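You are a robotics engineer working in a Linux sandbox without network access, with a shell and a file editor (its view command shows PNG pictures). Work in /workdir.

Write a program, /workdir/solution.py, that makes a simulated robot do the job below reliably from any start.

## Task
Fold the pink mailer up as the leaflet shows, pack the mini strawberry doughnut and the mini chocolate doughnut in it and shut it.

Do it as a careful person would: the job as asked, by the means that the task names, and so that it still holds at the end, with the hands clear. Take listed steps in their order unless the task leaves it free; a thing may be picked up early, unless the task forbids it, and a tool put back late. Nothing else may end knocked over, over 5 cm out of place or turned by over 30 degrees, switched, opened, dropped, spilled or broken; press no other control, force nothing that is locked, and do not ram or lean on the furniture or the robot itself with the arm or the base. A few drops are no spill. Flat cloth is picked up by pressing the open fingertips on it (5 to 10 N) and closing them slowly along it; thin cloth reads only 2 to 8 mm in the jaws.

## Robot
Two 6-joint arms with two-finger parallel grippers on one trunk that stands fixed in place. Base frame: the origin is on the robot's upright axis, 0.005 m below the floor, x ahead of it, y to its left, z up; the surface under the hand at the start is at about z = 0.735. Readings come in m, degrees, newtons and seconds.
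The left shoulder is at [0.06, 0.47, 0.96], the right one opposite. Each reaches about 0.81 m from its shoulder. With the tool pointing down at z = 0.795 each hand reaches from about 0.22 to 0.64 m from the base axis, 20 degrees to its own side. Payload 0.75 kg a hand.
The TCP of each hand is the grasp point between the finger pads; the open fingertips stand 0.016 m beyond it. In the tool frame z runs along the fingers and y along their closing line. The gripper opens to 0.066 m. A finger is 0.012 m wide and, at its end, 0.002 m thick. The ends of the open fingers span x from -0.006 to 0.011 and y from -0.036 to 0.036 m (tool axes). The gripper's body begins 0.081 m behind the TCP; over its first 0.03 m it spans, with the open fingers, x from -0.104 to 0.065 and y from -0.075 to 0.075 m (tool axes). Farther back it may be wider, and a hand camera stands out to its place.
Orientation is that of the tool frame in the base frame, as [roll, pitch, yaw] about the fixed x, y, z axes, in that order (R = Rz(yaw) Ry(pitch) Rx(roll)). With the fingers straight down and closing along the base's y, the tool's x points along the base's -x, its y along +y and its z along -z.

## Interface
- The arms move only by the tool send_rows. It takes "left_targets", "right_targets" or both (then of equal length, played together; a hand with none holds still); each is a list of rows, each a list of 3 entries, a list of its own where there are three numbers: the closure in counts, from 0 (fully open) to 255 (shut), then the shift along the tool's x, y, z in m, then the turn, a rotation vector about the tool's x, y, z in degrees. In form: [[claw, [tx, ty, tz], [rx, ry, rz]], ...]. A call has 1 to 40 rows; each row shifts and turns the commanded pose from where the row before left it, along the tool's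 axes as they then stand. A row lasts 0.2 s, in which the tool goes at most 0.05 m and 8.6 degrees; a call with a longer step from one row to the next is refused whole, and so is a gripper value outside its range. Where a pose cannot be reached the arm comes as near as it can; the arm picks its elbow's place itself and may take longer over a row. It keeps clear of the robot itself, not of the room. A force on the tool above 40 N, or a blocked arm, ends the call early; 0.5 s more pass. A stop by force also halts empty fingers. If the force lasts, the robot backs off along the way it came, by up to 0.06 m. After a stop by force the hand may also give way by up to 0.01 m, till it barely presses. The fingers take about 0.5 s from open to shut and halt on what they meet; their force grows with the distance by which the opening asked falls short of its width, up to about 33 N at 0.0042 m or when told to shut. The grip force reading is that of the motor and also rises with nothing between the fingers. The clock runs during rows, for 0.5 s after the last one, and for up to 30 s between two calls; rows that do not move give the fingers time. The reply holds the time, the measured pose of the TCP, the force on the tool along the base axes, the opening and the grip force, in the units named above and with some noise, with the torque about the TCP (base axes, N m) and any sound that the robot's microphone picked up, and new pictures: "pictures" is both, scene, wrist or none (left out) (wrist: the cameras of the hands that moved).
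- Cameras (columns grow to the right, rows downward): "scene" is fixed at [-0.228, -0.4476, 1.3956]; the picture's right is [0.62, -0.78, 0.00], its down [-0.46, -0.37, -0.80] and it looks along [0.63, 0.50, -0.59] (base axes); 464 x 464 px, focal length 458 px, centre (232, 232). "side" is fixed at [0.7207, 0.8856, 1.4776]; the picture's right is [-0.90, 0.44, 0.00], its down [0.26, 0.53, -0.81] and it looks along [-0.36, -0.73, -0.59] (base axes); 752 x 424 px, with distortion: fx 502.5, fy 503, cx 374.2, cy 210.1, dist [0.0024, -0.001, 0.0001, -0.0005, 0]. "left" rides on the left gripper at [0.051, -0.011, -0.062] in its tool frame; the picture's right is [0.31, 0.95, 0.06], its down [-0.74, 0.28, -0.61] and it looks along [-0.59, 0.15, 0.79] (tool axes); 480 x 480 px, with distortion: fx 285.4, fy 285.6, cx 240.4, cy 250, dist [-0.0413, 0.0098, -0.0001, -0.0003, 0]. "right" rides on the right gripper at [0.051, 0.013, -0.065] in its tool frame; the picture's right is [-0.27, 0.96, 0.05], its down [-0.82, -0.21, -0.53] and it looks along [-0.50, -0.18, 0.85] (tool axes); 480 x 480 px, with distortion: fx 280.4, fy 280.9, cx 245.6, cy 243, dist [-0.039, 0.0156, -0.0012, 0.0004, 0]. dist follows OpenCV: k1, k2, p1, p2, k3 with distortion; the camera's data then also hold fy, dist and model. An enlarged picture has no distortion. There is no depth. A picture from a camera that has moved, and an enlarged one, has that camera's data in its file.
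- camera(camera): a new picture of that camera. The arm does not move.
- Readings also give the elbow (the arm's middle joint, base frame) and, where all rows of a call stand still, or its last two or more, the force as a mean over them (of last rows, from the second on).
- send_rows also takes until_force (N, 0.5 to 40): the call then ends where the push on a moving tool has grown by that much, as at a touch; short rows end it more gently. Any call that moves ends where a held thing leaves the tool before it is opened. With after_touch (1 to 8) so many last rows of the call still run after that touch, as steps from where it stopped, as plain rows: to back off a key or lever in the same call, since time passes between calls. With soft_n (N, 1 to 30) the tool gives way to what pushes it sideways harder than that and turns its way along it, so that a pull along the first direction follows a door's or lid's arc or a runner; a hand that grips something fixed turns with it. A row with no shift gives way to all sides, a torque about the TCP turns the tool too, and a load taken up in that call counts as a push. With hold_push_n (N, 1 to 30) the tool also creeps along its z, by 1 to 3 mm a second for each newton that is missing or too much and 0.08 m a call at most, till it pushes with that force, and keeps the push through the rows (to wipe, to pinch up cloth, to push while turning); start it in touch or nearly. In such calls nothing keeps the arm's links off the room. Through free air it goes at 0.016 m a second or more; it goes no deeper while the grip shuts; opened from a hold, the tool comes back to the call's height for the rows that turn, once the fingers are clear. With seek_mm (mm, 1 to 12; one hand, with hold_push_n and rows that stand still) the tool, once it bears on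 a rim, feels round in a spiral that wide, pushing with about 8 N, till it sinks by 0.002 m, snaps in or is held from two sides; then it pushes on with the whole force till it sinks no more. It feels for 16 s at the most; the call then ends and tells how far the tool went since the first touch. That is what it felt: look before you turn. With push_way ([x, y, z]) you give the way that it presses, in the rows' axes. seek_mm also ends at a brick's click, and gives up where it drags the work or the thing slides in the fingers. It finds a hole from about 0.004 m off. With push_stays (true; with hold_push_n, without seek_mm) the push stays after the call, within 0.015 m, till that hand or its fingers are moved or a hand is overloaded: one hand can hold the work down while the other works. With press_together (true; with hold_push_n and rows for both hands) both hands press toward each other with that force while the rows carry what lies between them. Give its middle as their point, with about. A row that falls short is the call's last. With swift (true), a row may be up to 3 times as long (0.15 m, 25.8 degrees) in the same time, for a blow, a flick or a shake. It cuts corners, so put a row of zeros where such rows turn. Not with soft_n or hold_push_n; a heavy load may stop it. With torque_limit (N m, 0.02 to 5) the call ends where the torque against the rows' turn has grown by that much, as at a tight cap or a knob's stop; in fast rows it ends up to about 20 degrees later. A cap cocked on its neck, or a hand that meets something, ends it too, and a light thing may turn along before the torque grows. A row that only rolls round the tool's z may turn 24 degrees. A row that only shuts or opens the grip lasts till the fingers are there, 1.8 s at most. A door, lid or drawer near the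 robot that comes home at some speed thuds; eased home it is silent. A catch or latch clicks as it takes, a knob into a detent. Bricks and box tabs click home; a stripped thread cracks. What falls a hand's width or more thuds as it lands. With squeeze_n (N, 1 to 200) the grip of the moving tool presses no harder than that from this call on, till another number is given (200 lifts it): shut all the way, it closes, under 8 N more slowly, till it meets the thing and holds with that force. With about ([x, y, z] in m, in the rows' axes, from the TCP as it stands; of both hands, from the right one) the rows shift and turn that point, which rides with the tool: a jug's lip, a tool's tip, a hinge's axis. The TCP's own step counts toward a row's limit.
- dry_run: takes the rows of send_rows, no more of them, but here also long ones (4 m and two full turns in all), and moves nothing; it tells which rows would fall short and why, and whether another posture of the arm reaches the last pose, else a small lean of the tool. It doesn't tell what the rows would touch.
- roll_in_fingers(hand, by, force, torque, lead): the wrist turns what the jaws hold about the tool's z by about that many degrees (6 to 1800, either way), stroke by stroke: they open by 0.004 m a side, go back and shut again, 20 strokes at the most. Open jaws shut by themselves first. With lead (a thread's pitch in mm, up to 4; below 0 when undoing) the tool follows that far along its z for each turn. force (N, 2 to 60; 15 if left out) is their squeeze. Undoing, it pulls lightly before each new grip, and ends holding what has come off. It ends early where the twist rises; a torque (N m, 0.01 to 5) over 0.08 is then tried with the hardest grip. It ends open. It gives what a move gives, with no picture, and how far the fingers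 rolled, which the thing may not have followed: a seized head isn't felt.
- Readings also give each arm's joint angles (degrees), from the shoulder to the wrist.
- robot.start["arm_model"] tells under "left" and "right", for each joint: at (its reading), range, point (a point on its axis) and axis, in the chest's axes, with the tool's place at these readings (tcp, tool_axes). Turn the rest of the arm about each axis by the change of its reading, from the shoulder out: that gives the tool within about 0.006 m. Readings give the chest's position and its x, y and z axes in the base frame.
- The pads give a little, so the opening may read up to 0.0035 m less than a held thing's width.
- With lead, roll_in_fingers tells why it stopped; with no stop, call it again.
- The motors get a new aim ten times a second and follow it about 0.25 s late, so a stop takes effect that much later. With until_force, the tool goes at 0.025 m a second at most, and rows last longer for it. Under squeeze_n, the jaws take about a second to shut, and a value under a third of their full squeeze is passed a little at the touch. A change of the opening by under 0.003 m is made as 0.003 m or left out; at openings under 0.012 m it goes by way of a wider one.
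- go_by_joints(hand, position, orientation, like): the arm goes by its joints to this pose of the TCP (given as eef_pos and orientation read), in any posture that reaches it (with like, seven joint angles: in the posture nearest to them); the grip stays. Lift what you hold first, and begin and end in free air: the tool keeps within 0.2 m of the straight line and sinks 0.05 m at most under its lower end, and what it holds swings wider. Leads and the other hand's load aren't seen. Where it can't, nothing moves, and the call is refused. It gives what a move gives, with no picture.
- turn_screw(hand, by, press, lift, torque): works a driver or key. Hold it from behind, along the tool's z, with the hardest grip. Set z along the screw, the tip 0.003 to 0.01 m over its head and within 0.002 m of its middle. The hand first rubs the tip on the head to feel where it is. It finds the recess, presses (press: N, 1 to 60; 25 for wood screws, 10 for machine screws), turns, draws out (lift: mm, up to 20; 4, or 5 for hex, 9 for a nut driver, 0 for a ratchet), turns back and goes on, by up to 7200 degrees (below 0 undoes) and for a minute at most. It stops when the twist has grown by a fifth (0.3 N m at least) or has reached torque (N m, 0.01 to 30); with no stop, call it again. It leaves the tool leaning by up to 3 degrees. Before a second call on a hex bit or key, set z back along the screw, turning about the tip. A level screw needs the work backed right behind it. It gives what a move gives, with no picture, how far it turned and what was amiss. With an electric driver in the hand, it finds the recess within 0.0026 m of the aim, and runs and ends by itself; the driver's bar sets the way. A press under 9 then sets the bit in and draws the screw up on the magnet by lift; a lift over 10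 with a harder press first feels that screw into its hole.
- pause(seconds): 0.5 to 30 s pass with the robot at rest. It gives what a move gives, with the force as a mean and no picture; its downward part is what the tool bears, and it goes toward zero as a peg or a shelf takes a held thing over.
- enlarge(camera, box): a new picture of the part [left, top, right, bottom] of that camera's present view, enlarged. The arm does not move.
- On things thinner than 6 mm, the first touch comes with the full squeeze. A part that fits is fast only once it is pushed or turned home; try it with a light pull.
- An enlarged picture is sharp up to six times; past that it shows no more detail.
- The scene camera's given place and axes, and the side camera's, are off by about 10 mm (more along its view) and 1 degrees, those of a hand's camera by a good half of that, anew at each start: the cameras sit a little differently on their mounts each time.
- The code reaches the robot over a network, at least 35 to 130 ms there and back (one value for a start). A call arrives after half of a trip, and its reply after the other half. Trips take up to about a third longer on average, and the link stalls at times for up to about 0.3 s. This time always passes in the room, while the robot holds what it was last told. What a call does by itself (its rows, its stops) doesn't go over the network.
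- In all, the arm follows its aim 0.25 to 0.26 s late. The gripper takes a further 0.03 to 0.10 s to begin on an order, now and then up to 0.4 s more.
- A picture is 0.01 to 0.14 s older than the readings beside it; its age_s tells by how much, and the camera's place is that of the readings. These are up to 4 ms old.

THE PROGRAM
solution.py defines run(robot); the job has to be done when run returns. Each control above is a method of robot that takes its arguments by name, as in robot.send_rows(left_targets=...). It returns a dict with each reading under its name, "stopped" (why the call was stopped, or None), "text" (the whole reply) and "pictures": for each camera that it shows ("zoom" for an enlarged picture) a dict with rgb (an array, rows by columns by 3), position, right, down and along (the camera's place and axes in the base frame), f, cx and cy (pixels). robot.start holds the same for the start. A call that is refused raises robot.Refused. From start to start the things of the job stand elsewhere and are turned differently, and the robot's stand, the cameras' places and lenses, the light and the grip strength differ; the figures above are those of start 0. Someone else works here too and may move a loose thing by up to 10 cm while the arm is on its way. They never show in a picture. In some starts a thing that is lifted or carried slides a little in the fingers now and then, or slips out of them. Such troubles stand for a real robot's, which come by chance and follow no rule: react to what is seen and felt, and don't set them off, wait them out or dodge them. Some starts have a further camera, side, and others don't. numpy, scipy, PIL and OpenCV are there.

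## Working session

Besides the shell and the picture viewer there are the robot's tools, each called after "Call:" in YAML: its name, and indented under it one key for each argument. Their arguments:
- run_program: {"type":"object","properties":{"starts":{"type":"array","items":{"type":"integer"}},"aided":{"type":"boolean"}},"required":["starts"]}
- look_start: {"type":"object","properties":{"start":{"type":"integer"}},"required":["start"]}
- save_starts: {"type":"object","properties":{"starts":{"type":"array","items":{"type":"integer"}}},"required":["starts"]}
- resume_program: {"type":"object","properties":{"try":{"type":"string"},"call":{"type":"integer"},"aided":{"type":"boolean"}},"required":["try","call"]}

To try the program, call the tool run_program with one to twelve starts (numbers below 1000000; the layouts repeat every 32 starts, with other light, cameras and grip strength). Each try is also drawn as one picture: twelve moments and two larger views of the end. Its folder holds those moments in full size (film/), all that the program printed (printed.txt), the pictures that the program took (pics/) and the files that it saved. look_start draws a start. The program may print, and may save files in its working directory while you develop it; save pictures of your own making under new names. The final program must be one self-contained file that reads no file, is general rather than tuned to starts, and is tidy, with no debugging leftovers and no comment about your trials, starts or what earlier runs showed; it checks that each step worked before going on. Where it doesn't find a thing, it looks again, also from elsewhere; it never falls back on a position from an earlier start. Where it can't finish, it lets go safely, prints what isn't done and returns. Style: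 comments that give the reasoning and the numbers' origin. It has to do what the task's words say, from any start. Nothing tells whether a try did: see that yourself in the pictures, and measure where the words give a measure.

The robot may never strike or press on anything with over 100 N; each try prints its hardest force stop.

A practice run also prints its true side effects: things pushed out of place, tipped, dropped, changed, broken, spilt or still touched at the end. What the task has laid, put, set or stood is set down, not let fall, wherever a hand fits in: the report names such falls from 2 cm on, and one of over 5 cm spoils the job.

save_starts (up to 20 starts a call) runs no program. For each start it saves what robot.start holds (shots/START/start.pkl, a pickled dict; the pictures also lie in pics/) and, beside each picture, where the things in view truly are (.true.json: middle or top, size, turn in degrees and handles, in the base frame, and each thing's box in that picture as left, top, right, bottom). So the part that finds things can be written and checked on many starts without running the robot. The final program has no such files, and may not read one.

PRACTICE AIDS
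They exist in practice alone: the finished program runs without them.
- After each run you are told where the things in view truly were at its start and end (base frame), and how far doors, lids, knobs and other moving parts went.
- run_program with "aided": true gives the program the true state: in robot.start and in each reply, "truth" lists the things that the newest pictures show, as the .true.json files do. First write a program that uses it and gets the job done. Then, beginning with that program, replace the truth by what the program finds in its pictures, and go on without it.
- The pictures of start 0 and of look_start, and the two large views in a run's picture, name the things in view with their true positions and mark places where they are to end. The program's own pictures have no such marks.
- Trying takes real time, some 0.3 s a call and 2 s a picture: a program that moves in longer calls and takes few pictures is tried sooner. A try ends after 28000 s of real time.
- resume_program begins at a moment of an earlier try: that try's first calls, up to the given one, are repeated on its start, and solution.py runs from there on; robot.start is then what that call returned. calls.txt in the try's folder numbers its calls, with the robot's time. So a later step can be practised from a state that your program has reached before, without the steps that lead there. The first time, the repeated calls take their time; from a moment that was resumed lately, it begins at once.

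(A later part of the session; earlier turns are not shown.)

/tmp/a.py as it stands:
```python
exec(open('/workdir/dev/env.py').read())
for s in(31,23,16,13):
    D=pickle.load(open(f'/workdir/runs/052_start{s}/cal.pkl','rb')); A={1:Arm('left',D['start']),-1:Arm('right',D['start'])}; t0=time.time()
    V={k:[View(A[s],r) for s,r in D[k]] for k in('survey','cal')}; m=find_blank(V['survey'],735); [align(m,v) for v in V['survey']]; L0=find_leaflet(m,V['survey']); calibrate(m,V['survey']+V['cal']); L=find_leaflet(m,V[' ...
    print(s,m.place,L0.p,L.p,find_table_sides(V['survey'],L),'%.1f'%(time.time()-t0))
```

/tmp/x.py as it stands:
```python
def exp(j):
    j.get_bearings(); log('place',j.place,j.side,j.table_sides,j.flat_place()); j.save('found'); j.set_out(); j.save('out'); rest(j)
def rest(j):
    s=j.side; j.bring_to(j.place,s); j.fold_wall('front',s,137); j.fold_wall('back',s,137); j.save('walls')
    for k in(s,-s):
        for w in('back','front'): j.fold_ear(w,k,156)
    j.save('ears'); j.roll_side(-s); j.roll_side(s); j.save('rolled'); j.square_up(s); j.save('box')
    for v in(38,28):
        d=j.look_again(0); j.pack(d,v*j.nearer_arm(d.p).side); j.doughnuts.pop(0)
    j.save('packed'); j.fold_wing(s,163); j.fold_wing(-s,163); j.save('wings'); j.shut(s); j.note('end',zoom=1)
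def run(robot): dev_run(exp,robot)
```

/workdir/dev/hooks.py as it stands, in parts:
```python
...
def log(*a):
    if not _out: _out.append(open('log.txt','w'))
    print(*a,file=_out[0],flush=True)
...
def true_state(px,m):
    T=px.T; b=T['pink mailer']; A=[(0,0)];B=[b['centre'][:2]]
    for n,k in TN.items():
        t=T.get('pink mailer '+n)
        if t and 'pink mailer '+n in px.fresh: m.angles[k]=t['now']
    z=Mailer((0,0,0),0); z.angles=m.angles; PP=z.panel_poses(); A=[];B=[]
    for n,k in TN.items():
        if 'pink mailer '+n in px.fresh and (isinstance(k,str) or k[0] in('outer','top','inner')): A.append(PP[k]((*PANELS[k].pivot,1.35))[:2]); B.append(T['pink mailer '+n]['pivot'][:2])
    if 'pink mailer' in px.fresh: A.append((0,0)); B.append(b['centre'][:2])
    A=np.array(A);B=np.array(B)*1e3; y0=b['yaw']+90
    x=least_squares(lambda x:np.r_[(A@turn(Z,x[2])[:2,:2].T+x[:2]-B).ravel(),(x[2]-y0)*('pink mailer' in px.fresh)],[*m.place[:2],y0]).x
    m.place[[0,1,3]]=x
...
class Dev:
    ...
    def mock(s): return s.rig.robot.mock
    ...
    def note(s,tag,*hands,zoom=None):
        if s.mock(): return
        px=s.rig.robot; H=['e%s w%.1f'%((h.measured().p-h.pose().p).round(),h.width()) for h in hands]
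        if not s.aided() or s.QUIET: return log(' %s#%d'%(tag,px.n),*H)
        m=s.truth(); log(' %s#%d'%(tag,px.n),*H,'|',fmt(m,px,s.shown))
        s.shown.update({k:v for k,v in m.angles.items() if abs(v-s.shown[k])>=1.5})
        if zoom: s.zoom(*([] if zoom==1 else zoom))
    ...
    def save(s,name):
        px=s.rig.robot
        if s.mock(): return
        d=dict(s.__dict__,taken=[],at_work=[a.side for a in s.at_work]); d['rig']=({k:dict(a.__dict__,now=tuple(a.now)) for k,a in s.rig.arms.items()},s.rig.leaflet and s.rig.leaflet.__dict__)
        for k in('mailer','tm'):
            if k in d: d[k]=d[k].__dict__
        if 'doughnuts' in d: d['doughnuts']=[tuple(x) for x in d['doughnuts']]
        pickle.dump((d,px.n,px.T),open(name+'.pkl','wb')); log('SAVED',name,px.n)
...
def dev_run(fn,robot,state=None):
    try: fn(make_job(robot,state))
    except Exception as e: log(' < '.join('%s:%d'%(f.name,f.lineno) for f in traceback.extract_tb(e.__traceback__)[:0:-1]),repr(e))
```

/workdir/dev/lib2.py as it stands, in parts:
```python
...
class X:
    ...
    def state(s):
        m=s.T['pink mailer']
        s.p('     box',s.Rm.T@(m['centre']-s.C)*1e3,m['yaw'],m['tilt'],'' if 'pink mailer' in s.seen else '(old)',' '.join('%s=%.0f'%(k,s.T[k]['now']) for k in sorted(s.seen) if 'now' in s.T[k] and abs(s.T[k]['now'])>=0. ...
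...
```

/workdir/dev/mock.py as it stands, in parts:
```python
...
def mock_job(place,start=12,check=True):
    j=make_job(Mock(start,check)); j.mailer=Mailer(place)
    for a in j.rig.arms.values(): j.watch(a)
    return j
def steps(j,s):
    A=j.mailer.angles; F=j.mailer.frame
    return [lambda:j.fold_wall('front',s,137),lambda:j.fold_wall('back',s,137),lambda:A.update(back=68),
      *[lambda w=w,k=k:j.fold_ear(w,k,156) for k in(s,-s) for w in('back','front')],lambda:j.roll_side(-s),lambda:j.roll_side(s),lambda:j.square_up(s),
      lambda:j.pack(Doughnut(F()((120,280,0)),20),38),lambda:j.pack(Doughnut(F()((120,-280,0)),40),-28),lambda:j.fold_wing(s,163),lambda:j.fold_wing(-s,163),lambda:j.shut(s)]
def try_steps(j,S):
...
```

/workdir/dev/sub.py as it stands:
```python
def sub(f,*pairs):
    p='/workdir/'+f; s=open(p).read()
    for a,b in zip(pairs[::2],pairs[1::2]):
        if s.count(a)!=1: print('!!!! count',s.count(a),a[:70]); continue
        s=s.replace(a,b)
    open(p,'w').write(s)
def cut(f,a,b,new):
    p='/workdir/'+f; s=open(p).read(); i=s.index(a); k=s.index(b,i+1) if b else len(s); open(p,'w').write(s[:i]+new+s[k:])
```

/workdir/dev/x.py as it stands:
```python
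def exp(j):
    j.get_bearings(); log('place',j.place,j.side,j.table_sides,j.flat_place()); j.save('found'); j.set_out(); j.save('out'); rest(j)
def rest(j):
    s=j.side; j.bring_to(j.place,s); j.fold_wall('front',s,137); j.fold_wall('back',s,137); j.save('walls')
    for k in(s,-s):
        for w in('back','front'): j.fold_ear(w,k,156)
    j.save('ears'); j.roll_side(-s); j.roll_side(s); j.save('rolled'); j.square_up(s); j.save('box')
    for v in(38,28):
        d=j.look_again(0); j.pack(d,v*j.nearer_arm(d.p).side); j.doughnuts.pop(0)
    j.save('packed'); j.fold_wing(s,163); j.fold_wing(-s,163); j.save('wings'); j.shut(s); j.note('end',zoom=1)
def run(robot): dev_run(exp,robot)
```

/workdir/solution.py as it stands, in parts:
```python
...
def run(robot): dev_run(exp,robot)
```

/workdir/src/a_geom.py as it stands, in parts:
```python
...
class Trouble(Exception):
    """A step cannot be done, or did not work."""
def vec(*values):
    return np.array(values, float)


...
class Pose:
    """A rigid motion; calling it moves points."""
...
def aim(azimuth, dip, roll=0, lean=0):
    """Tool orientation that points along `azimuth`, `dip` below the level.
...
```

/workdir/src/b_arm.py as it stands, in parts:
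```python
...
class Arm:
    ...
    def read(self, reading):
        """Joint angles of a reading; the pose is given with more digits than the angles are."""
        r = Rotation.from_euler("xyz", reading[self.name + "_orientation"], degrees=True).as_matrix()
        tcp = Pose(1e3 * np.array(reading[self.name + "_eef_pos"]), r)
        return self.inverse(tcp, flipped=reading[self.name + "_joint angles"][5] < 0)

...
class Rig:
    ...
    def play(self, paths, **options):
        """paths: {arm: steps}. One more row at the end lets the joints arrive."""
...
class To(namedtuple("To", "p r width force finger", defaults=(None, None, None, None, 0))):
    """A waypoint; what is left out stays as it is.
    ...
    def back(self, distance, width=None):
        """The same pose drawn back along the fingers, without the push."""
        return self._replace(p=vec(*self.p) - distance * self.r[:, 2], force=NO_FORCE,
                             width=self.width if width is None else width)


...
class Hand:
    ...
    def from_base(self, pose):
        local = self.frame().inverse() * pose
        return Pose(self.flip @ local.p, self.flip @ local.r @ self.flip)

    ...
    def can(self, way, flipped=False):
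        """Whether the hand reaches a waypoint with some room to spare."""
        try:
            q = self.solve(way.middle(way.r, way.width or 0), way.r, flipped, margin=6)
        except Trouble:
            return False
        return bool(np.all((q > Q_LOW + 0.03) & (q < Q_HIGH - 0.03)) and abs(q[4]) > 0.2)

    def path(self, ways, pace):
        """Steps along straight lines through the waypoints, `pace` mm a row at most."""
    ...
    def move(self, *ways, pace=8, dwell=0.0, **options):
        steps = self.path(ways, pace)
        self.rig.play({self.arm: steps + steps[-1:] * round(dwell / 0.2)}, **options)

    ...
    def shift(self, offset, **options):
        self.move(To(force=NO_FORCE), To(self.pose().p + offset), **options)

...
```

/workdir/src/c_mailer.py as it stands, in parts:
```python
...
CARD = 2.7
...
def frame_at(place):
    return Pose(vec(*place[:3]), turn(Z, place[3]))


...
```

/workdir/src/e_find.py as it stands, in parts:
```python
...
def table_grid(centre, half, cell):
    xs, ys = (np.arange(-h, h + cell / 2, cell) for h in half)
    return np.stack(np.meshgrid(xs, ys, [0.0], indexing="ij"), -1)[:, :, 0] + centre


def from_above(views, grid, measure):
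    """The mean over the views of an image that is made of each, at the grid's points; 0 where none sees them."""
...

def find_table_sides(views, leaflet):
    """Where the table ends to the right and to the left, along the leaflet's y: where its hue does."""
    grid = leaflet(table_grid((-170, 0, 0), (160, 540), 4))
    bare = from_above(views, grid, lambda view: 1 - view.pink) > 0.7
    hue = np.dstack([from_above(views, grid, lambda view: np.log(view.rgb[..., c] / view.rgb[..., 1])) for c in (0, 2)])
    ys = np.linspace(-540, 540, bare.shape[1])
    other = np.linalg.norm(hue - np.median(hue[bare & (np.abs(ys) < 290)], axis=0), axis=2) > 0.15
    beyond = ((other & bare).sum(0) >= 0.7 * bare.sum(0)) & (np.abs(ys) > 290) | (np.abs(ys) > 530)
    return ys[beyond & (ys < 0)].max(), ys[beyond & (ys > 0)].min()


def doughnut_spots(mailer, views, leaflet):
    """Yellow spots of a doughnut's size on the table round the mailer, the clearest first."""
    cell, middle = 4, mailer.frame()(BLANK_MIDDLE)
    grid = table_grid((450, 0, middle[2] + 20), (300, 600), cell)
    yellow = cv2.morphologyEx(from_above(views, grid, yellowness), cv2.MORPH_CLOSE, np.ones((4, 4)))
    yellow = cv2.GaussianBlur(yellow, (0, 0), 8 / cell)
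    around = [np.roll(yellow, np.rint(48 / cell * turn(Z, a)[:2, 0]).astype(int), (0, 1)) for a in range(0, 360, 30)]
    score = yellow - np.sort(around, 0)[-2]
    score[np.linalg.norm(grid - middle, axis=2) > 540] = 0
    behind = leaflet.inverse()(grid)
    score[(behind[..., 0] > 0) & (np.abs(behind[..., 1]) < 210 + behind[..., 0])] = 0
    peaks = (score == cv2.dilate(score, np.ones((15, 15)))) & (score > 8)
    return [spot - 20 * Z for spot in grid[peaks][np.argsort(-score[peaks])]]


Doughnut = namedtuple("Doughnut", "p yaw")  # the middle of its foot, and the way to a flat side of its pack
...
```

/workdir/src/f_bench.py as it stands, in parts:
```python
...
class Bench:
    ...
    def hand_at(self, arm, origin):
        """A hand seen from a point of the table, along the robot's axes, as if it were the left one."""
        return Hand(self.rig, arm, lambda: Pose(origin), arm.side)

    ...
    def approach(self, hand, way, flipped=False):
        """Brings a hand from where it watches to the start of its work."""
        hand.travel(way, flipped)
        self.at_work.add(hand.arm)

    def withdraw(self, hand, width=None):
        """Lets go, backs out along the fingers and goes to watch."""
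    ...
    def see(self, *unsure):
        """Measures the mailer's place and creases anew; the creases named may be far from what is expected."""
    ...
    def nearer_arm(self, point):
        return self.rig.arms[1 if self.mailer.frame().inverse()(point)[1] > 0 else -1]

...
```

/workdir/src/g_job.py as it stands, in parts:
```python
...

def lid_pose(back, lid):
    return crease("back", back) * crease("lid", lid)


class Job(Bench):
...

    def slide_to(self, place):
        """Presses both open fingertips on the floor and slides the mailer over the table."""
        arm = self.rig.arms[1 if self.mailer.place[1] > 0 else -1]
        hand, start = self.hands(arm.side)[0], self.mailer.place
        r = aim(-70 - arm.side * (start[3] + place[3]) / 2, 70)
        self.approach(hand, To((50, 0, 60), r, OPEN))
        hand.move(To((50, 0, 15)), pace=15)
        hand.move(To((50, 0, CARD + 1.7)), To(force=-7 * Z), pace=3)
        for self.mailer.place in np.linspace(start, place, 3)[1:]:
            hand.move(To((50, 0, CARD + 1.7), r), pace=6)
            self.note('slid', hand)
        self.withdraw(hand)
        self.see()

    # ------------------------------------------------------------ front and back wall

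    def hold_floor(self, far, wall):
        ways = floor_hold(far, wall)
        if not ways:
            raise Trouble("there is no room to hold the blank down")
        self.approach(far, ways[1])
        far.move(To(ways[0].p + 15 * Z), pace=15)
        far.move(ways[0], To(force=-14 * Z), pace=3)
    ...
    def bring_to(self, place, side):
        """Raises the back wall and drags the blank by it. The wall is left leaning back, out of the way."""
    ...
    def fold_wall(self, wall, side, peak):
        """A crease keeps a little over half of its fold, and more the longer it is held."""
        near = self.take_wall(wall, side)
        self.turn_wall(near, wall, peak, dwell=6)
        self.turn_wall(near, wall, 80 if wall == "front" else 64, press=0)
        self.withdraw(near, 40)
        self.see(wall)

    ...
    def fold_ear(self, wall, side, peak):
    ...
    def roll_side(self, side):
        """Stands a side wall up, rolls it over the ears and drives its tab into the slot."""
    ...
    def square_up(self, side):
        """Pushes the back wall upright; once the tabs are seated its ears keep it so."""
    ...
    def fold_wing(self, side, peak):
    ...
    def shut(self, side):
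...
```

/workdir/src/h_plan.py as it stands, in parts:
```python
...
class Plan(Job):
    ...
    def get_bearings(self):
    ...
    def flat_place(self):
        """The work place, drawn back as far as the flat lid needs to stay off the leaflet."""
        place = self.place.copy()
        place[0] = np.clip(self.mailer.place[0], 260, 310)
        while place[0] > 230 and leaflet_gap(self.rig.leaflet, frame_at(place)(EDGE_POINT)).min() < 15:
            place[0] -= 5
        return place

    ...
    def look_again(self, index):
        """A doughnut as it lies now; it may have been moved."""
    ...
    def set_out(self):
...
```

```bash
cd /workdir && cat > /tmp/e.py <<'E'
exec(open('/workdir/dev/sub.py').read())
cut('src/e_find.py','def find_table_sides','def doughnut_spots','''def find_table_sides(views, leaflet):
    """Where the table ends to the right and to the left, along the leaflet's y: two steps in hue, 800 mm apart."""
    grid = leaflet(table_grid((-170, 0, 0), (160, 600), 4))
    bare = from_above(views, grid, lambda view: 1 - view.pink) > 0.7
    hue = np.dstack([from_above(views, grid, lambda view: np.log(view.rgb[..., c] / view.rgb[..., 1])) for c in (0, 2)])
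    ys = np.linspace(-600, 600, bare.shape[1])
    alike = np.linalg.norm(hue - np.median(hue[bare & (np.abs(ys) < 290)], axis=0), axis=2) < 0.15
    rise = gaussian_filter1d((alike & bare).sum(0) / (bare.sum(0) + 1), 3, order=1)
    right = ys[np.argmax(rise[:-200] - rise[200:])]
    return right, right + 800


''')
E
python3 /tmp/e.py; python3 /tmp/a.py; cat > dev/plan32.py <<'E'
exec(open('/workdir/dev/mock.py').read())
D=pickle.load(open('/workdir/dev/lay2.pkl','rb'))
for s in ([int(a) for a in sys.argv[1:]] or range(32)):
    place,L,nuts,top=D[s]; j=mock_job(place,s,check=False); j.rig.leaflet=Pose(**L); j.table_sides=(-400,340); ev=[]
    j.find_and_calibrate=lambda st:None; j.find_doughnuts=lambda n,o=None:[Doughnut(*x) for x in nuts]
    j.look_at_doughnut=lambda p:min(j.doughnuts,key=lambda d:np.linalg.norm(d.p-p))
    pa=j.put_aside; j.put_aside=lambda d,sp:(ev.append('%s>%s'%(d.p[:2].round(),sp[:2])),pa(d,sp))
    sl=j.slide_to; j.slide_to=lambda p:(ev.append('slide%s'%(p-j.mailer.place)[[0,1,3]].round()),sl(p))
    j.get_bearings()
    def pack():
        for v in (38,28): d=j.doughnuts.pop(0); j.pack(d,v*j.nearer_arm(d.p).side)
    S=steps(j,j.side); S[10:12]=[pack]
    bad=try_steps(j,[j.set_out,lambda:j.bring_to(j.place,j.side)]+S)
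    print(s,j.side,' '.join(ev).replace('. ',' ').replace('.]',']').replace('  ',' '),*['\n    '+b for b in bad])
E
python3 dev/plan32.py 2>&1 | cut -c1-230
```

```text
31 [282.91 -34.61 736.68  20.54] [583.55  33.86 735.  ] [594.72  20.84 736.68] (np.float64(-404.0), np.float64(396.0)) 5.6
23 [228.89 -10.65 722.03  -9.05] [563.22  11.76 735.  ] [577.03  20.2  722.03] (np.float64(-468.0), np.float64(332.0)) 5.7
16 [337.47 100.77 733.86  13.49] [660.8  121.17 735.  ] [648.78 130.54 733.86] (np.float64(-432.0), np.float64(368.0)) 5.8
13 [267.16 -45.82 728.19  28.75] [587.38 -87.94 735.  ] [ 583.5  -111.77  728.19] (np.float64(-352.0), np.float64(448.0)) 5.8
0 -1 [587 73]>[540 160] [ 308 -310]>[ 580 -300] slide[-40 43 34]
Trying again: there is no room to put a doughnut aside
Trying again: there is no room to put a doughnut aside
Trying again: there is no room to put a doughnut aside
Trying again: there is no room to put a doughnut aside
Trying again: there is no room to put a doughnut aside
Trying again: it is not so that the doughnuts are out of the way
Trying again: there is no room to put a doughnut aside
Trying again: there is no room to put a doughnut aside
Trying again: there is no room to put a doughnut aside
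Trying again: there is no room to put a doughnut aside
Trying again: there is no room to put a doughnut aside
Trying again: there is no room to put a doughnut aside
Trying again: it is not so that the doughnuts are out of the way
Trying again: there is no room to put a doughnut aside
Trying again: there is no room to put a doughnut aside
Trying again: there is no room to put a doughnut aside
Trying again: there is no room to put a doughnut aside
Trying again: there is no room to put a doughnut aside
Trying again: there is no room to put a doughnut aside
Trying again: it is not so that the doughnuts are out of the way
Trying again: there is no room to put a doughnut aside
Trying again: there is no room to put a doughnut aside
Trying again: there is no room to put a doughnut aside
Trying again: there is no room to put a doughnut aside
Trying again: there is no room to put a doughnut aside
Trying again: there is no room to put a doughnut aside
Trying again: it is not so that the doughnuts are out of the way
1 1 [ 216 -402]>[ 260 -500] 
    achieve:109<set_out:124 it is not so that the blank lies square before the robot 
    approach:77<lift_ear:79<scoop_wall:95<take_wall:114<bring_to:128 the left hand cannot reach [411. -59. 806.] (joints [-55.  73.  12.  -5.  93. -22.]) 
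    hold_floor:70<scoop_wall:91<take_wall:114<fold_wall:138 there is no room to hold the blank down 
    approach:77<lift_ear:79<scoop_wall:95<take_wall:114<fold_wall:138 the left hand cannot reach [411. -59. 806.] (joints [-55.  73.  12.  -5.  93. -22.]) 
    approach:77<hold_front:158<fold_ear:178 the right hand has no room at [  51. -119.  736.] 
    approach:77<hold_front:158<fold_ear:178 the right hand has no room at [  51. -119.  736.] 
    approach:77<hold_front:158<fold_ear:178 the left hand has no room at [172.  67. 736.] 
    approach:77<hold_front:158<fold_ear:178 the left hand has no room at [172.  67. 736.] 
    approach:77<hold_front:158<roll_side:194 the left hand has no room at [172.  67. 736.] 
    approach:77<hold_front:158<roll_side:194 the right hand has no room at [  51. -119.  736.] 
    approach:77<hold_front:158<square_up:239 the right hand has no room at [  51. -119.  736.] 
    pack:313 the right hand has no room at [ 125. -333.  760.] 
    approach:77<fold_wing:339 the left hand cannot reach [479. -12. 841.] (joints [-30.  78.  24. -76.  85.  12.]) 
    approach:77<fold_wing:334 the left hand cannot reach [454. -93. 953.] (joints [ -43.   67.   12.  134. -108. -120.]) 
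    approach:77<press_strip:227<shut:356 the right hand has no room at [ 177. -272.  865.]
Trying again: there is no room to put a doughnut aside
Trying again: there is no room to put a doughnut aside
Trying again: there is no room to put a doughnut aside
Trying again: there is no room to put a doughnut aside
Trying again: there is no room to put a doughnut aside
2 1 [ 351 -298]>[ 450 -380] 
    achieve:109<clear_the_way:93<set_out:125 it is not so that the doughnuts are out of the way
Trying again: there is no room to put a doughnut aside
Trying again: there is no room to put a doughnut aside
Trying again: there is no room to put a doughnut aside
Trying again: there is no room to put a doughnut aside
Trying again: there is no room to put a doughnut aside
Trying again: there is no room to put a doughnut aside
3 -1 slide[ 17 -48 -8] 
    achieve:109<clear_the_way:93<set_out:125 it is not so that the doughnuts are out of the way
Trying again: there is no room to put a doughnut aside
Trying again: there is no room to put a doughnut aside
Trying again: there is no room to put a doughnut aside
Trying again: there is no room to put a doughnut aside
Trying again: there is no room to put a doughnut aside
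Trying again: there is no room to put a doughnut aside
4 1 slide[ 0 -13 10] 
    achieve:109<clear_the_way:93<set_out:125 it is not so that the doughnuts are out of the way
Trying again: there is no room to put a doughnut aside
Trying again: there is no room to put a doughnut aside
Trying again: there is no room to put a doughnut aside
Trying again: there is no room to put a doughnut aside
Trying again: there is no room to put a doughnut aside
Trying again: there is no room to put a doughnut aside
5 -1 slide[ 0 -9 -35] 
    achieve:109<clear_the_way:93<set_out:125 it is not so that the doughnuts are out of the way 
    approach:77<fold_ear:180 the left hand has no room at [424. 236. 804.] 
    approach:77<fold_wing:339 the left hand has no room at [428. 218. 848.]
6 1 slide[ 0 -10 19] [ 472 -260]>[ 500 -260] [510 193]>[510 290]
7 1 slide[ 0 -46 -6] [412 283]>[500 310] [ 473 -208]>[ 500 -210]
8 1 slide[-15 -23 -8] [ 428 -237]>[ 500 -240] [403 265]>[500 300]
9 -1 [ 289 -301]>[ 450 -380] slide[ 0 23 17] 
    approach:77<square_up:242 the right hand has no room at [ 482. -179.  850.]
Trying again: there is no room to put a doughnut aside
Trying again: there is no room to put a doughnut aside
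Trying again: there is no room to put a doughnut aside
Trying again: there is no room to put a doughnut aside
Trying again: there is no room to put a doughnut aside
10 1 slide[ 18 21 -14] [ 286 -340]>[ 290 -460] 
    achieve:109<clear_the_way:93<set_out:125 it is not so that the doughnuts are out of the way
11 -1 slide[-43 46 25] [568 105]>[540 160] 
    hold_floor:72<scoop_wall:91<take_wall:114<bring_to:128 the left hand cannot reach [290.  -0. 785.] (joints [-57.  32. 105. -57.  22. 173.]) 
    lift_ear:80<scoop_wall:95<take_wall:114<fold_wall:138 the right hand has no room at [ 230. -160.  757.] 
    hold_floor:72<scoop_wall:91<take_wall:114<fold_wall:138 the left hand cannot reach [290.  -0. 785.] (joints [-57.  32. 105. -57.  22. 173.]) 
    approach:77<hold_front:158<fold_ear:178 the left hand has no room at [120.  81. 725.] 
    approach:77<hold_front:158<fold_ear:178 the left hand has no room at [120.  81. 725.] 
    approach:77<hold_front:158<fold_ear:178 the right hand has no room at [ 120. -141.  725.] 
    approach:77<hold_front:158<fold_ear:178 the right hand has no room at [ 120. -141.  725.] 
    approach:77<hold_front:158<roll_side:194 the right hand has no room at [ 120. -141.  725.] 
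    approach:77<hold_front:158<roll_side:194 the left hand has no room at [120.  81. 725.] 
    approach:77<hold_front:158<square_up:239 the left hand has no room at [120.  81. 725.] 
    pack:313 the right hand has no room at [ 300. -280.  749.]
12 -1 slide[-40 11 -5] [432 297]>[500 300] [ 451 -253]>[ 500 -290]
13 -1 slide[ 0 26 -29] [371 231]>[500 190] [ 377 -366]>[ 450 -380]
Trying again: there is no room to put a doughnut aside
Trying again: there is no room to put a doughnut aside
Trying again: there is no room to put a doughnut aside
Trying again: there is no room to put a doughnut aside
Trying again: there is no room to put a doughnut aside
Trying again: there is no room to put a doughnut aside
Trying again: it is not so that the doughnuts are out of the way
Trying again: there is no room to put a doughnut aside
Trying again: there is no room to put a doughnut aside
Trying again: there is no room to put a doughnut aside
Trying again: there is no room to put a doughnut aside
Trying again: there is no room to put a doughnut aside
Trying again: there is no room to put a doughnut aside
Trying again: it is not so that the doughnuts are out of the way
Trying again: there is no room to put a doughnut aside
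Trying again: there is no room to put a doughnut aside
Trying again: there is no room to put a doughnut aside
Trying again: there is no room to put a doughnut aside
Trying again: there is no room to put a doughnut aside
Trying again: there is no room to put a doughnut aside
Trying again: it is not so that the doughnuts are out of the way
Trying again: there is no room to put a doughnut aside
Trying again: there is no room to put a doughnut aside
Trying again: there is no room to put a doughnut aside
Trying again: there is no room to put a doughnut aside
Trying again: there is no room to put a doughnut aside
Trying again: there is no room to put a doughnut aside
Trying again: it is not so that the doughnuts are out of the way
14 -1  
    achieve:109<set_out:124 it is not so that the blank lies square before the robot 
    hold_floor:70<scoop_wall:91<take_wall:114<bring_to:128 there is no room to hold the blank down 
    hold_floor:70<scoop_wall:91<take_wall:114<fold_wall:138 there is no room to hold the blank down 
    hold_floor:70<scoop_wall:91<take_wall:114<fold_wall:138 there is no room to hold the blank down 
    approach:77<hold_front:158<fold_ear:178 the left hand has no room at [ 95. -71. 729.] 
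    approach:77<hold_front:158<fold_ear:178 the left hand has no room at [ 95. -71. 729.] 
    approach:77<hold_front:158<fold_ear:178 the right hand has no room at [  76. -292.  729.] 
    approach:77<hold_front:158<fold_ear:178 the right hand has no room at [  76. -292.  729.] 
    approach:77<hold_front:158<roll_side:194 the right hand has no room at [  76. -292.  729.] 
    approach:77<hold_front:158<roll_side:194 the left hand has no room at [ 95. -71. 729.] 
    approach:77<hold_front:158<square_up:239 the left hand has no room at [ 95. -71. 729.] 
    pack:313 the right hand has no room at [ 242. -446.  753.] 
    approach:77<fold_wing:334 the left hand cannot reach [420. -80. 946.] (joints [ -44.   65.   12.  137.  -89. -142.]) 
    shut:368 the right hand cannot reach [ 239. -265.  828.] (joints [  -3.   38.  153.   91.   81. -171.])
15 -1 slide[-38  8  4] [ 400 -338]>[ 450 -370] 
    hold_floor:72<scoop_wall:91<take_wall:114<bring_to:128 the left hand cannot reach [290.  24. 814.] (joints [-55.  26. 110. -54.  24. 172.]) 
    lift_ear:80<scoop_wall:95<take_wall:114<fold_wall:138 the right hand has no room at [ 230. -133.  755.] 
    hold_floor:72<scoop_wall:91<take_wall:114<fold_wall:138 the left hand cannot reach [290.  24. 814.] (joints [-55.  26. 110. -54.  24. 172.]) 
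    approach:77<hold_front:158<fold_ear:178 the left hand has no room at [120. 105. 739.] 
    approach:77<hold_front:158<fold_ear:178 the left hand has no room at [120. 105. 739.] 
    approach:77<hold_front:158<fold_ear:178 the right hand has no room at [ 120. -117.  739.] 
    approach:77<hold_front:158<fold_ear:178 the right hand has no room at [ 120. -117.  739.] 
    approach:77<hold_front:158<roll_side:194 the right hand has no room at [ 120. -117.  739.] 
    approach:77<hold_front:158<roll_side:194 the left hand has no room at [120. 105. 739.] 
    approach:77<hold_front:158<square_up:239 the left hand has no room at [120. 105. 739.]
16 1 [509 283]>[510 320] slide[-31 -59 -13] [ 430 -265]>[ 500 -250]
17 1 slide[ -5 -66 -8] [459 320]>[500 330]
Trying again: there is no room to put a doughnut aside
Trying again: there is no room to put a doughnut aside
Trying again: there is no room to put a doughnut aside
Trying again: there is no room to put a doughnut aside
Trying again: there is no room to put a doughnut aside
18 -1 [414 118]>[430 120] slide[-10 94  9] [ 387 -396]>[ 450 -430] 
    achieve:109<clear_the_way:93<set_out:125 it is not so that the doughnuts are out of the way
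Trying again: there is no room to put a doughnut aside
Trying again: there is no room to put a doughnut aside
Trying again: there is no room to put a doughnut aside
Trying again: there is no room to put a doughnut aside
Trying again: there is no room to put a doughnut aside
19 1 slide[ 0 -16 -6] [ 436 -265]>[ 500 -270] 
    achieve:109<clear_the_way:93<set_out:125 it is not so that the doughnuts are out of the way
20 -1 [312 261]>[500 260] slide[-38  8 -23]
21 1 [ 424 -146]>[ 500 -160] slide[ 10 -46  1] [378 255]>[500 360] 
    approach:77<square_up:242 the left hand has no room at [482. 194. 850.]
Trying again: there is no room to put a doughnut aside
Trying again: there is no room to put a doughnut aside
Trying again: there is no room to put a doughnut aside
Trying again: there is no room to put a doughnut aside
Trying again: there is no room to put a doughnut aside
Trying again: there is no room to put a doughnut aside
22 1 [418 84]>[420 150] slide[-10 56 17] 
    achieve:109<clear_the_way:93<set_out:125 it is not so that the doughnuts are out of the way
23 -1 slide[29 7 9] [ 321 -313]>[ 450 -370] [330 278]>[500 230]
Trying again: there is no room to put a doughnut aside
Trying again: there is no room to put a doughnut aside
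Trying again: there is no room to put a doughnut aside
Trying again: there is no room to put a doughnut aside
Trying again: there is no room to put a doughnut aside
24 1 [ 363 -232]>[ 500 -230] 
    achieve:109<clear_the_way:93<set_out:125 it is not so that the doughnuts are out of the way
25 -1 [ 447 -284]>[ 500 -300] [452 170]>[500 170] slide[-10 26 35]
Trying again: there is no room to put a doughnut aside
Trying again: there is no room to put a doughnut aside
Trying again: there is no room to put a doughnut aside
Trying again: there is no room to put a doughnut aside
Trying again: there is no room to put a doughnut aside
26 1 [488 -86]>[ 440 -120] slide[ -27 -141  5] [464 395]>[460 430] 
    achieve:109<clear_the_way:93<set_out:125 it is not so that the doughnuts are out of the way
27 -1 slide[-25 23 15] [477 163]>[500 170]
28 -1 [507 100]>[510 140] [ 533 -326]>[ 550 -340] slide[-69 75 10]
Trying again: there is no room to put a doughnut aside
Trying again: there is no room to put a doughnut aside
Trying again: there is no room to put a doughnut aside
Trying again: there is no room to put a doughnut aside
Trying again: there is no room to put a doughnut aside
Trying again: there is no room to put a doughnut aside
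Trying again: it is not so that the doughnuts are out of the way
Trying again: there is no room to put a doughnut aside
Trying again: there is no room to put a doughnut aside
Trying again: there is no room to put a doughnut aside
Trying again: there is no room to put a doughnut aside
Trying again: there is no room to put a doughnut aside
Trying again: there is no room to put a doughnut aside
Trying again: it is not so that the doughnuts are out of the way
Trying again: there is no room to put a doughnut aside
Trying again: there is no room to put a doughnut aside
Trying again: there is no room to put a doughnut aside
Trying again: there is no room to put a doughnut aside
Trying again: there is no room to put a doughnut aside
Trying again: there is no room to put a doughnut aside
Trying again: it is not so that the doughnuts are out of the way
Trying again: there is no room to put a doughnut aside
Trying again: there is no room to put a doughnut aside
Trying again: there is no room to put a doughnut aside
Trying again: there is no room to put a doughnut aside
Trying again: there is no room to put a doughnut aside
Trying again: there is no room to put a doughnut aside
Trying again: it is not so that the doughnuts are out of the way
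29 -1  
    achieve:109<set_out:124 it is not so that the blank lies square before the robot 
    pick:277<pack:309 a doughnut is out of reach
Trying again: there is no room to put a doughnut aside
Trying again: there is no room to put a doughnut aside
Trying again: there is no room to put a doughnut aside
Trying again: there is no room to put a doughnut aside
Trying again: there is no room to put a doughnut aside
Trying again: there is no room to put a doughnut aside
Trying again: it is not so that the doughnuts are out of the way
Trying again: there is no room to put a doughnut aside
Trying again: there is no room to put a doughnut aside
Trying again: there is no room to put a doughnut aside
Trying again: there is no room to put a doughnut aside
Trying again: there is no room to put a doughnut aside
Trying again: there is no room to put a doughnut aside
Trying again: it is not so that the doughnuts are out of the way
Trying again: there is no room to put a doughnut aside
Trying again: there is no room to put a doughnut aside
Trying again: there is no room to put a doughnut aside
Trying again: there is no room to put a doughnut aside
Trying again: there is no room to put a doughnut aside
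Trying again: there is no room to put a doughnut aside
Trying again: it is not so that the doughnuts are out of the way
Trying again: there is no room to put a doughnut aside
Trying again: there is no room to put a doughnut aside
Trying again: there is no room to put a doughnut aside
Trying again: there is no room to put a doughnut aside
Trying again: there is no room to put a doughnut aside
Trying again: there is no room to put a doughnut aside
Trying again: it is not so that the doughnuts are out of the way
30 -1  
    achieve:109<set_out:124 it is not so that the blank lies square before the robot 
    hold_floor:70<scoop_wall:91<take_wall:114<bring_to:128 there is no room to hold the blank down 
    lift_ear:80<scoop_wall:95<take_wall:114<fold_wall:138 the right hand has no room at [ 192. -202.  751.] 
    hold_floor:70<scoop_wall:91<take_wall:114<fold_wall:138 there is no room to hold the blank down 
    approach:77<hold_front:158<fold_ear:178 the left hand has no room at [130.  54. 727.] 
    approach:77<hold_front:158<fold_ear:178 the left hand has no room at [130.  54. 727.] 
    approach:77<hold_front:158<fold_ear:178 the right hand has no room at [  88. -164.  727.] 
    approach:77<hold_front:158<fold_ear:178 the right hand has no room at [  88. -164.  727.] 
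    approach:77<hold_front:158<roll_side:194 the right hand has no room at [  88. -164.  727.] 
    approach:77<hold_front:158<roll_side:194 the left hand has no room at [130.  54. 727.] 
    approach:77<hold_front:158<square_up:239 the left hand has no room at [130.  54. 727.] 
    pack:313 the right hand has no room at [ 237. -334.  751.] 
    shut:368 the right hand has no room at [ 251. -154.  817.]
Trying again: there is no room to put a doughnut aside
Trying again: there is no room to put a doughnut aside
Trying again: there is no room to put a doughnut aside
Trying again: there is no room to put a doughnut aside
Trying again: there is no room to put a doughnut aside
Trying again: there is no room to put a doughnut aside
31 -1 slide[ 0 19 -21] 
    achieve:109<clear_the_way:93<set_out:125 it is not so that the doughnuts are out of the way
```

```bash
cd /workdir && cat > /tmp/b.py <<'E'
exec(open('/workdir/dev/mock.py').read())
j=mock_job((354,0,735,0)); A=j.mailer.angles
print(try_steps(j,[lambda:j.fold_wall('back',1,137),lambda:A.update(back=75),lambda:j.fold_wall('front',1,137)]))
E
python3 /tmp/b.py
```

```text
!! scoop_wall:107 right card 4 lid/cam
!! turn_wall:124 left table 3 rail
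!! hold_floor:73 right card 3 lid/cam
!! scoop_wall:102 left platform 14 brk
!! scoop_wall:107 right card 3 lid/cam
!! turn_wall:124 left table 3 rail
!! turn_wall:124 left card 0 Lw/brk
!! turn_wall:124 left card 0 Lw/brk
[]
```

```bash
cd /workdir
dev/mk < dev/x.py
```

```text
(no output)
```

Call:
run_program:
  starts: [25]
  aided: true

```text
start 25: the program ran to its end; ended at 125 s after 90 calls; force stops 0; side effects: none; picture: runs/053_start25/film.png
truly, at the start (base frame, m): pink mailer middle [0.289, -0.044, 0.735], turned -125.0 degrees; mini strawberry doughnut middle [0.447, -0.284, 0.748], turned -93.0 degrees; pink mailer inside top [0.293, -0.047, 0.737], turned -125.0 degrees; mini chocolate doughnut middle [0.452, 0.17, 0.748], turned -166.0 degrees; pink mailer right lid wing middle [0.361, -0.226, 0.735], turned to 0.0 degrees (shut 90.0, open 0.0); pink mailer right back ear middle [0.292, -0.182, 0.735], turned to 0.0 degrees (shut 90.0, open 0.0); pink mailer lid middle [0.424, -0.139, 0.735], turned to -0.0 degrees (shut 90.0, open 0.0); pink mailer back wall middle [0.357, -0.092, 0.735], turned to -0.0 degrees (shut 90.0, open 0.0); pink mailer tuck flap middle [0.487, -0.184, 0.735], turned to -0.0 degrees (shut 90.0, open 0.0); pink mailer right outer wall middle [0.215, -0.15, 0.735], turned to -0.0 degrees (shut 90.0, open 0.0); pink mailer left front ear middle [0.287, 0.093, 0.735], turned to -0.0 degrees (shut 90.0, open 0.0); pink mailer right wall top middle [0.193, -0.182, 0.735], turned to -0.0 degrees (shut 90.0, open 0.0); pink mailer front wall middle [0.222, 0.003, 0.735], turned to 0.0 degrees (shut 90.0, open 0.0); pink mailer left outer wall middle [0.364, 0.061, 0.735], turned to -0.0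 degrees (shut 90.0, open 0.0); pink mailer left lid wing middle [0.485, -0.05, 0.735], turned to 0.0 degrees (shut 90.0, open 0.0); pink mailer right inner wall middle [0.171, -0.213, 0.735], turned to -0.0 degrees (shut 90.0, open 0.0)
truly, at the end (base frame, m): pink mailer middle [0.289, -0.044, 0.735], turned -125.0 degrees; mini strawberry doughnut middle [0.447, -0.284, 0.748], turned -93.0 degrees; pink mailer inside top [0.293, -0.047, 0.737], turned -125.0 degrees; mini chocolate doughnut middle [0.452, 0.17, 0.748], turned -166.0 degrees; pink mailer right lid wing middle [0.361, -0.226, 0.735], turned to 0.0 degrees (shut 90.0, open 0.0); pink mailer right back ear middle [0.292, -0.182, 0.735], turned to 0.0 degrees (shut 90.0, open 0.0); pink mailer right inner wall middle [0.171, -0.213, 0.735], turned to -0.0 degrees (shut 90.0, open 0.0); pink mailer right wall top middle [0.193, -0.182, 0.735], turned to -0.0 degrees (shut 90.0, open 0.0); pink mailer tuck flap middle [0.487, -0.184, 0.735], turned to -0.0 degrees (shut 90.0, open 0.0); pink mailer right outer wall middle [0.215, -0.15, 0.735], turned to -0.0 degrees (shut 90.0, open 0.0); pink mailer lid middle [0.424, -0.139, 0.735], turned to -0.0 degrees (shut 90.0, open 0.0); pink mailer left inner wall middle [0.408, 0.124, 0.735], turned to -0.0 degrees (shut 90.0, open 0.0); hopper lid middle [0.434, -0.675, 0.751], turned -141.0 degrees; pink mailer back wall middle [0.357, -0.092, 0.735], turned to -0.0 degrees (shut 90.0, open 0.0); pink mailer left front ear middle [0.287, 0.093, 0.735], turned to -0.0 degrees (shut 90.0, open 0.0); pink mailer left wall top middle [0.386, 0.093, 0.735], turned to -0.0 degrees (shut 90.0, open 0.0)
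truly, parts that move: pink mailer right lid wing turns from 90 (shut) to 0 (open) degrees: 0 at the start, 0 to 0 on the way, 0 at the end; pink mailer right back ear turns from 90 (shut) to 0 (open) degrees: 0 at the start, 0 to 0 on the way, 0 at the end; pink mailer lid turns from 90 (shut) to 0 (open) degrees: -0 at the start, -0 to -0 on the way, -0 at the end; pink mailer back wall turns from 90 (shut) to 0 (open) degrees: -0 at the start, -0 to -0 on the way, -0 at the end; pink mailer tuck flap turns from 90 (shut) to 0 (open) degrees: -0 at the start, -0 to -0 on the way, -0 at the end; pink mailer right outer wall turns from 90 (shut) to 0 (open) degrees: -0 at the start, -0 to -0 on the way, -0 at the end; pink mailer left front ear turns from 90 (shut) to 0 (open) degrees: -0 at the start, -0 to -0 on the way, -0 at the end; pink mailer right wall top turns from 90 (shut) to 0 (open) degrees: -0 at the start, -0 to -0 on the way, -0 at the end
```

```bash
cd /workdir; dev/last
```

```text
/workdir/runs/053_start25
cal [290.5 -44.3 736 -35.4] leaflet (array([579., -80., 736]), np.float64(2.0))
true_state:1600 < truth:1621 < find_and_calibrate:1646 < get_bearings:1444 < exp:1727 TypeError('Mailer.__init__() takes 2 positional arguments but 3 were given')
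```

```bash
cd /workdir && sed -i 's/z=Mailer((0,0,0),0)/z=Mailer((0,0,0,0))/' dev/hooks.py && cat > dev/x.py <<'E'
def pack2(j,v):
    d=j.look_again(0); j.pack(d,v*j.nearer_arm(d.p).side); j.doughnuts.pop(0)
CHAIN=dict(found=lambda j:(j.get_bearings(),log('place',j.place,j.side,j.table_sides,j.flat_place())),out=lambda j:j.set_out(),
 brought=lambda j:j.bring_to(j.place,j.side),front=lambda j:j.fold_wall('front',j.side,137),walls=lambda j:j.fold_wall('back',j.side,137),
 ears=lambda j:[j.fold_ear(w,k,156) for k in(j.side,-j.side) for w in('back','front')],roll1=lambda j:j.roll_side(-j.side),roll2=lambda j:j.roll_side(j.side),
 box=lambda j:j.square_up(j.side),pack1=lambda j:pack2(j,38),pack2=lambda j:pack2(j,28),wing1=lambda j:j.fold_wing(j.side,163),wing2=lambda j:j.fold_wing(-j.side,163),
 end=lambda j:(j.shut(j.side),j.note('end',zoom=1)))
def chain(robot,state=None,until='end'):
    def exp(j):
        K=list(CHAIN)
        for k in K[K.index(state.split('/')[1])+1 if state else 0:K.index(until)+1]: CHAIN[k](j); j.save(k)
    dev_run(exp,robot,state)
E
cat > dev/go <<'E'
#!/bin/sh
# dev/go "args of chain"
(cat /workdir/dev/x.py; echo "def run(robot): chain(robot,$1)") | /workdir/dev/mk
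E
chmod +x dev/go; dev/go ""
```

```text
(no output)
```

Call:
run_program:
  starts: [25]
  aided: true

```text
start 25: the program ran to its end; ended at 334 s after 256 calls; force stops 0; side effects: none; picture: runs/054_start25/film.png
truly, at the start (base frame, m): pink mailer middle [0.289, -0.044, 0.735], turned -125.0 degrees; mini strawberry doughnut middle [0.447, -0.284, 0.748], turned -93.0 degrees; pink mailer inside top [0.293, -0.047, 0.737], turned -125.0 degrees; mini chocolate doughnut middle [0.452, 0.17, 0.748], turned -166.0 degrees; pink mailer right lid wing middle [0.361, -0.226, 0.735], turned to 0.0 degrees (shut 90.0, open 0.0); pink mailer right back ear middle [0.292, -0.182, 0.735], turned to 0.0 degrees (shut 90.0, open 0.0); pink mailer lid middle [0.424, -0.139, 0.735], turned to -0.0 degrees (shut 90.0, open 0.0); pink mailer back wall middle [0.357, -0.092, 0.735], turned to -0.0 degrees (shut 90.0, open 0.0); pink mailer tuck flap middle [0.487, -0.184, 0.735], turned to -0.0 degrees (shut 90.0, open 0.0); pink mailer right outer wall middle [0.215, -0.15, 0.735], turned to -0.0 degrees (shut 90.0, open 0.0); pink mailer left front ear middle [0.287, 0.093, 0.735], turned to -0.0 degrees (shut 90.0, open 0.0); pink mailer right wall top middle [0.193, -0.182, 0.735], turned to -0.0 degrees (shut 90.0, open 0.0); pink mailer front wall middle [0.222, 0.003, 0.735], turned to 0.0 degrees (shut 90.0, open 0.0); pink mailer left outer wall middle [0.364, 0.061, 0.735], turned to -0.0 degrees (shut 90.0, open 0.0); pink mailer left lid wing middle [0.485, -0.05, 0.735], turned to 0.0 degrees (shut 90.0, open 0.0); pink mailer right inner wall middle [0.171, -0.213, 0.735], turned to -0.0 degrees (shut 90.0, open 0.0)
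truly, at the end (base frame, m): pink mailer middle [0.29, -0.001, 0.735], turned -116.0 degrees; mini strawberry doughnut middle [0.505, -0.296, 0.748], turned -92.0 degrees; pink mailer inside top [0.293, -0.003, 0.737], turned -116.0 degrees; mini chocolate doughnut middle [0.504, 0.168, 0.748], turned -165.0 degrees; pink mailer left front ear middle [0.266, 0.134, 0.735], turned to 0.0 degrees (shut 90.0, open 0.0); pink mailer left wall top middle [0.364, 0.149, 0.735], turned to -0.0 degrees (shut 90.0, open 0.0); pink mailer left inner wall middle [0.381, 0.183, 0.735], turned to -0.0 degrees (shut 90.0, open 0.0); pink mailer right inner wall middle [0.199, -0.186, 0.735], turned to 0.0 degrees (shut 90.0, open 0.0); pink mailer left outer wall middle [0.347, 0.114, 0.735], turned to 0.0 degrees (shut 90.0, open 0.0); pink mailer right back ear middle [0.314, -0.137, 0.735], turned to 0.1 degrees (shut 90.0, open 0.0); pink mailer right wall top middle [0.216, -0.152, 0.735], turned to 0.0 degrees (shut 90.0, open 0.0); pink mailer right lid wing middle [0.388, -0.17, 0.735], turned to 0.0 degrees (shut 90.0, open 0.0); pink mailer right outer wall middle [0.233, -0.117, 0.735], turned to 0.0 degrees (shut 90.0, open 0.0); pink mailer front wall middle [0.216, 0.035, 0.735], turned to 0.0 degrees (shut 90.0, open 0.0); pink mailer left back ear middle [0.412, 0.062, 0.735], turned to 0.0 degrees (shut 90.0, open 0.0); pink mailer right front ear middle [0.168, -0.065, 0.735], turned to 0.0 degrees (shut 90.0, open 0.0)
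truly, parts that move: pink mailer right lid wing turns from 90 (shut) to 0 (open) degrees: 0 at the start, 0 to 0 on the way, 0 at the end; pink mailer right back ear turns from 90 (shut) to 0 (open) degrees: 0 at the start, 0 to 0.1 on the way, 0.1 at the end; pink mailer lid turns from 90 (shut) to 0 (open) degrees: -0 at the start, -0 to -0 on the way, 0 at the end; pink mailer back wall turns from 90 (shut) to 0 (open) degrees: -0 at the start, -0 to -0 on the way, -0 at the end; pink mailer tuck flap turns from 90 (shut) to 0 (open) degrees: -0 at the start, -0 to -0 on the way, 0 at the end; pink mailer right outer wall turns from 90 (shut) to 0 (open) degrees: -0 at the start, -0 to -0 on the way, 0 at the end; pink mailer left front ear turns from 90 (shut) to 0 (open) degrees: -0 at the start, -0 to -0 on the way, 0 at the end; pink mailer right wall top turns from 90 (shut) to 0 (open) degrees: -0 at the start, -0 to -0 on the way, 0 at the end
```

```bash
cd /workdir; dev/last
```

```text
/workdir/runs/054_start25
cal [291 -44.7 736 -35.4] leaflet (array([580., -80., 736]), np.float64(2.0))
nut [466 176] (array([456., 168]), np.float64(264.0))
nut [446 -276] (array([449., -286]), np.float64(0.0))
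place [354 -17.9 736 0] -1 (np.float64(-388.0), np.float64(412.0)) [281 -17.9 736 0]
SAVED found 106
nut [456 168] (array([455., 168]), np.float64(270.0))
 picked#119 e[-2 -1 -2] w54.1 | (291.1 -44.6 -35.4) 
nut [500 170] (array([507., 165]), np.float64(273.0))
nut [449 -286] (array([448., -285]), np.float64(0.0))
 picked#152 e[-3 0 -3] w50.9 | (291.0 -44.7 -35.4) 
nut [500 -300] (array([507., -297]), np.float64(0.0))
slide#174 0.96 (291.1 -44.7 -35.4) ERR 
 slid#181 e[3 2 1] w65.6 | (295.5 -26.3 -32.1) 
 slid#184 e[4 4 1] w65.6 | (295.2 -4.6 -28.4) 
slide_to#193 0.94 (294.9 -2.8 -28.2) ERR 
slide#195 0.94 (294.9 -2.8 -28.2) ERR 
 slid#202 e[2 -0 1] w65.6 | (294.6 -3.1 -28.2) 
 slid#205 e[3 2 1] w65.9 | (291.9 -5.3 -27.9) 
slide_to#212 0.94 (291.9 -5.3 -27.8) ERR 
slide#214 0.94 (291.9 -5.3 -27.8) ERR 
 slid#221 e[1 1 1] w65.6 | (292.3 -4.1 -27.5) 
 slid#224 e[3 2 1] w65.9 | (292.3 -2.7 -27.3) 
slide_to#231 0.93 (292.0 -2.3 -27.1) ERR 
slide#237 0.93 (292.0 -2.3 -27.0) ERR 
 slid#244 e[1 0 1] w65.9 | (292.2 -2.3 -26.9) 
 slid#247 e[3 1 1] w65.9 | (291.8 -1.6 -26.6) 
slide_to#256 0.94 (291.6 -1.7 -26.5) ERR 
achieve:1532 < set_out:1547 < <lambda>:1728 < exp:1736 Trouble('it is not so that the blank lies square before the robot')
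```

```bash
cd /workdir && cat > /tmp/e.py <<'E'
exec(open('/workdir/dev/sub.py').read())
cut('src/g_job.py','    def slide_to(','    # ------------------------------------------------------------ front and back wall','''    def slide_to(self, place):
        """Slides the flat blank over the table under two fingertips, far enough apart to turn it."""
        start = self.mailer.place
        places = np.linspace(start, place, 2 + int(np.abs(place - start) @ (1, 1, 0, 2.5) / 6))
        hands = [self.hand_at(arm, vec(0, 0, place[2])) for arm in self.rig.arms.values()]
        tracks = [sliding_track(hand, places) for hand in hands]
        for hand, (first, *_) in zip(hands, tracks):
            self.approach(hand, first._replace(p=first.p + 70 * Z))
            hand.move(To(first.p + 12 * Z), pace=15)
            hand.move(first, To(force=-5 * Z), pace=3)
        self.rig.play({hand.arm: hand.path(track, pace=30) for hand, track in zip(hands, tracks)})
        self.note('slid', *hands)
        self.mailer.place = place.copy()
        for hand in hands:
            hand.shift(20 * Z)
        for hand in hands:
            self.withdraw(hand)
        self.see()

''')
sub('src/g_job.py','''def lid_pose(''','''def sliding_track(hand, places):
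    """Waypoints on one spot of the blank, on the hand's own side, as the blank goes through the places."""
    turns = aim(-70, 75, -90), aim(-75, 55, -90), aim(-90, 85, -90, -22), aim(-110, 70, -90, -22)
    for (u, v), r in product(((20, 130), (80, 110), (20, 200), (165, 105)), turns):
        track = [To(hand.from_base(frame_at(place) * Pose((u, hand.arm.side * v, CARD + 1))).p, r, 0) for place in places]
        if all(hand.can(way) and hand.can(way.back(90)) for way in track):
            return track
    raise Trouble("the blank is out of reach")


def lid_pose(''')
sub('dev/plan32.py','''*['\\n    '+b for b in bad])''','''*['\\n    '+b for b in bad[:2]])''',"D=pickle","import builtins\ndef print(*a,**k):\n    if 'Trying' not in str(a[0]): builtins.print(*a,**k)\n    elif str(a[1])[:40] not in ev: ev.append(str(a[1])[:40])\nD=pickle",'(-400,340)','(-420,420)')
E
python3 /tmp/e.py; python3 dev/plan32.py 0 1 5 14 25 26 29 30| cut -c1-200; dev/go "'054_start25/found'"
```

```text
0 -1 [587 73]>[540 160] [ 308 -310]>[ 560 -320] slide[-40 43 34]
1 1 [ 216 -402]>[ 260 -500] [564 -88]>[500 100] slide[ 0 77 33] there is no room to put a doughnut aside 
    achieve:109<clear_the_way:93<set_out:125 it is not so that the doughnuts are out of the way 
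    approach:77<fold_ear:195 the right hand has no room at [ 424. -281.  812.]
5 -1 slide[ 0 -9 -35] there is no room to put a doughnut aside 
    achieve:109<clear_the_way:93<set_out:125 it is not so that the doughnuts are out of the way 
    approach:77<fold_ear:195 the left hand has no room at [424. 236. 804.]
14 -1 [479 36]>[500 130] slide[ 0 138  5]
25 -1 [ 447 -284]>[ 500 -300] [452 170]>[500 170] slide[-10 26 35]
26 1 [488 -86]>[ 500 -130] slide[ -27 -141  5] [464 395]>[460 430]
29 -1 [602 64]>[530 140] slide[ 0 89 5]
30 -1 [488 95]>[500 150] slide[ 0 55 11]
```

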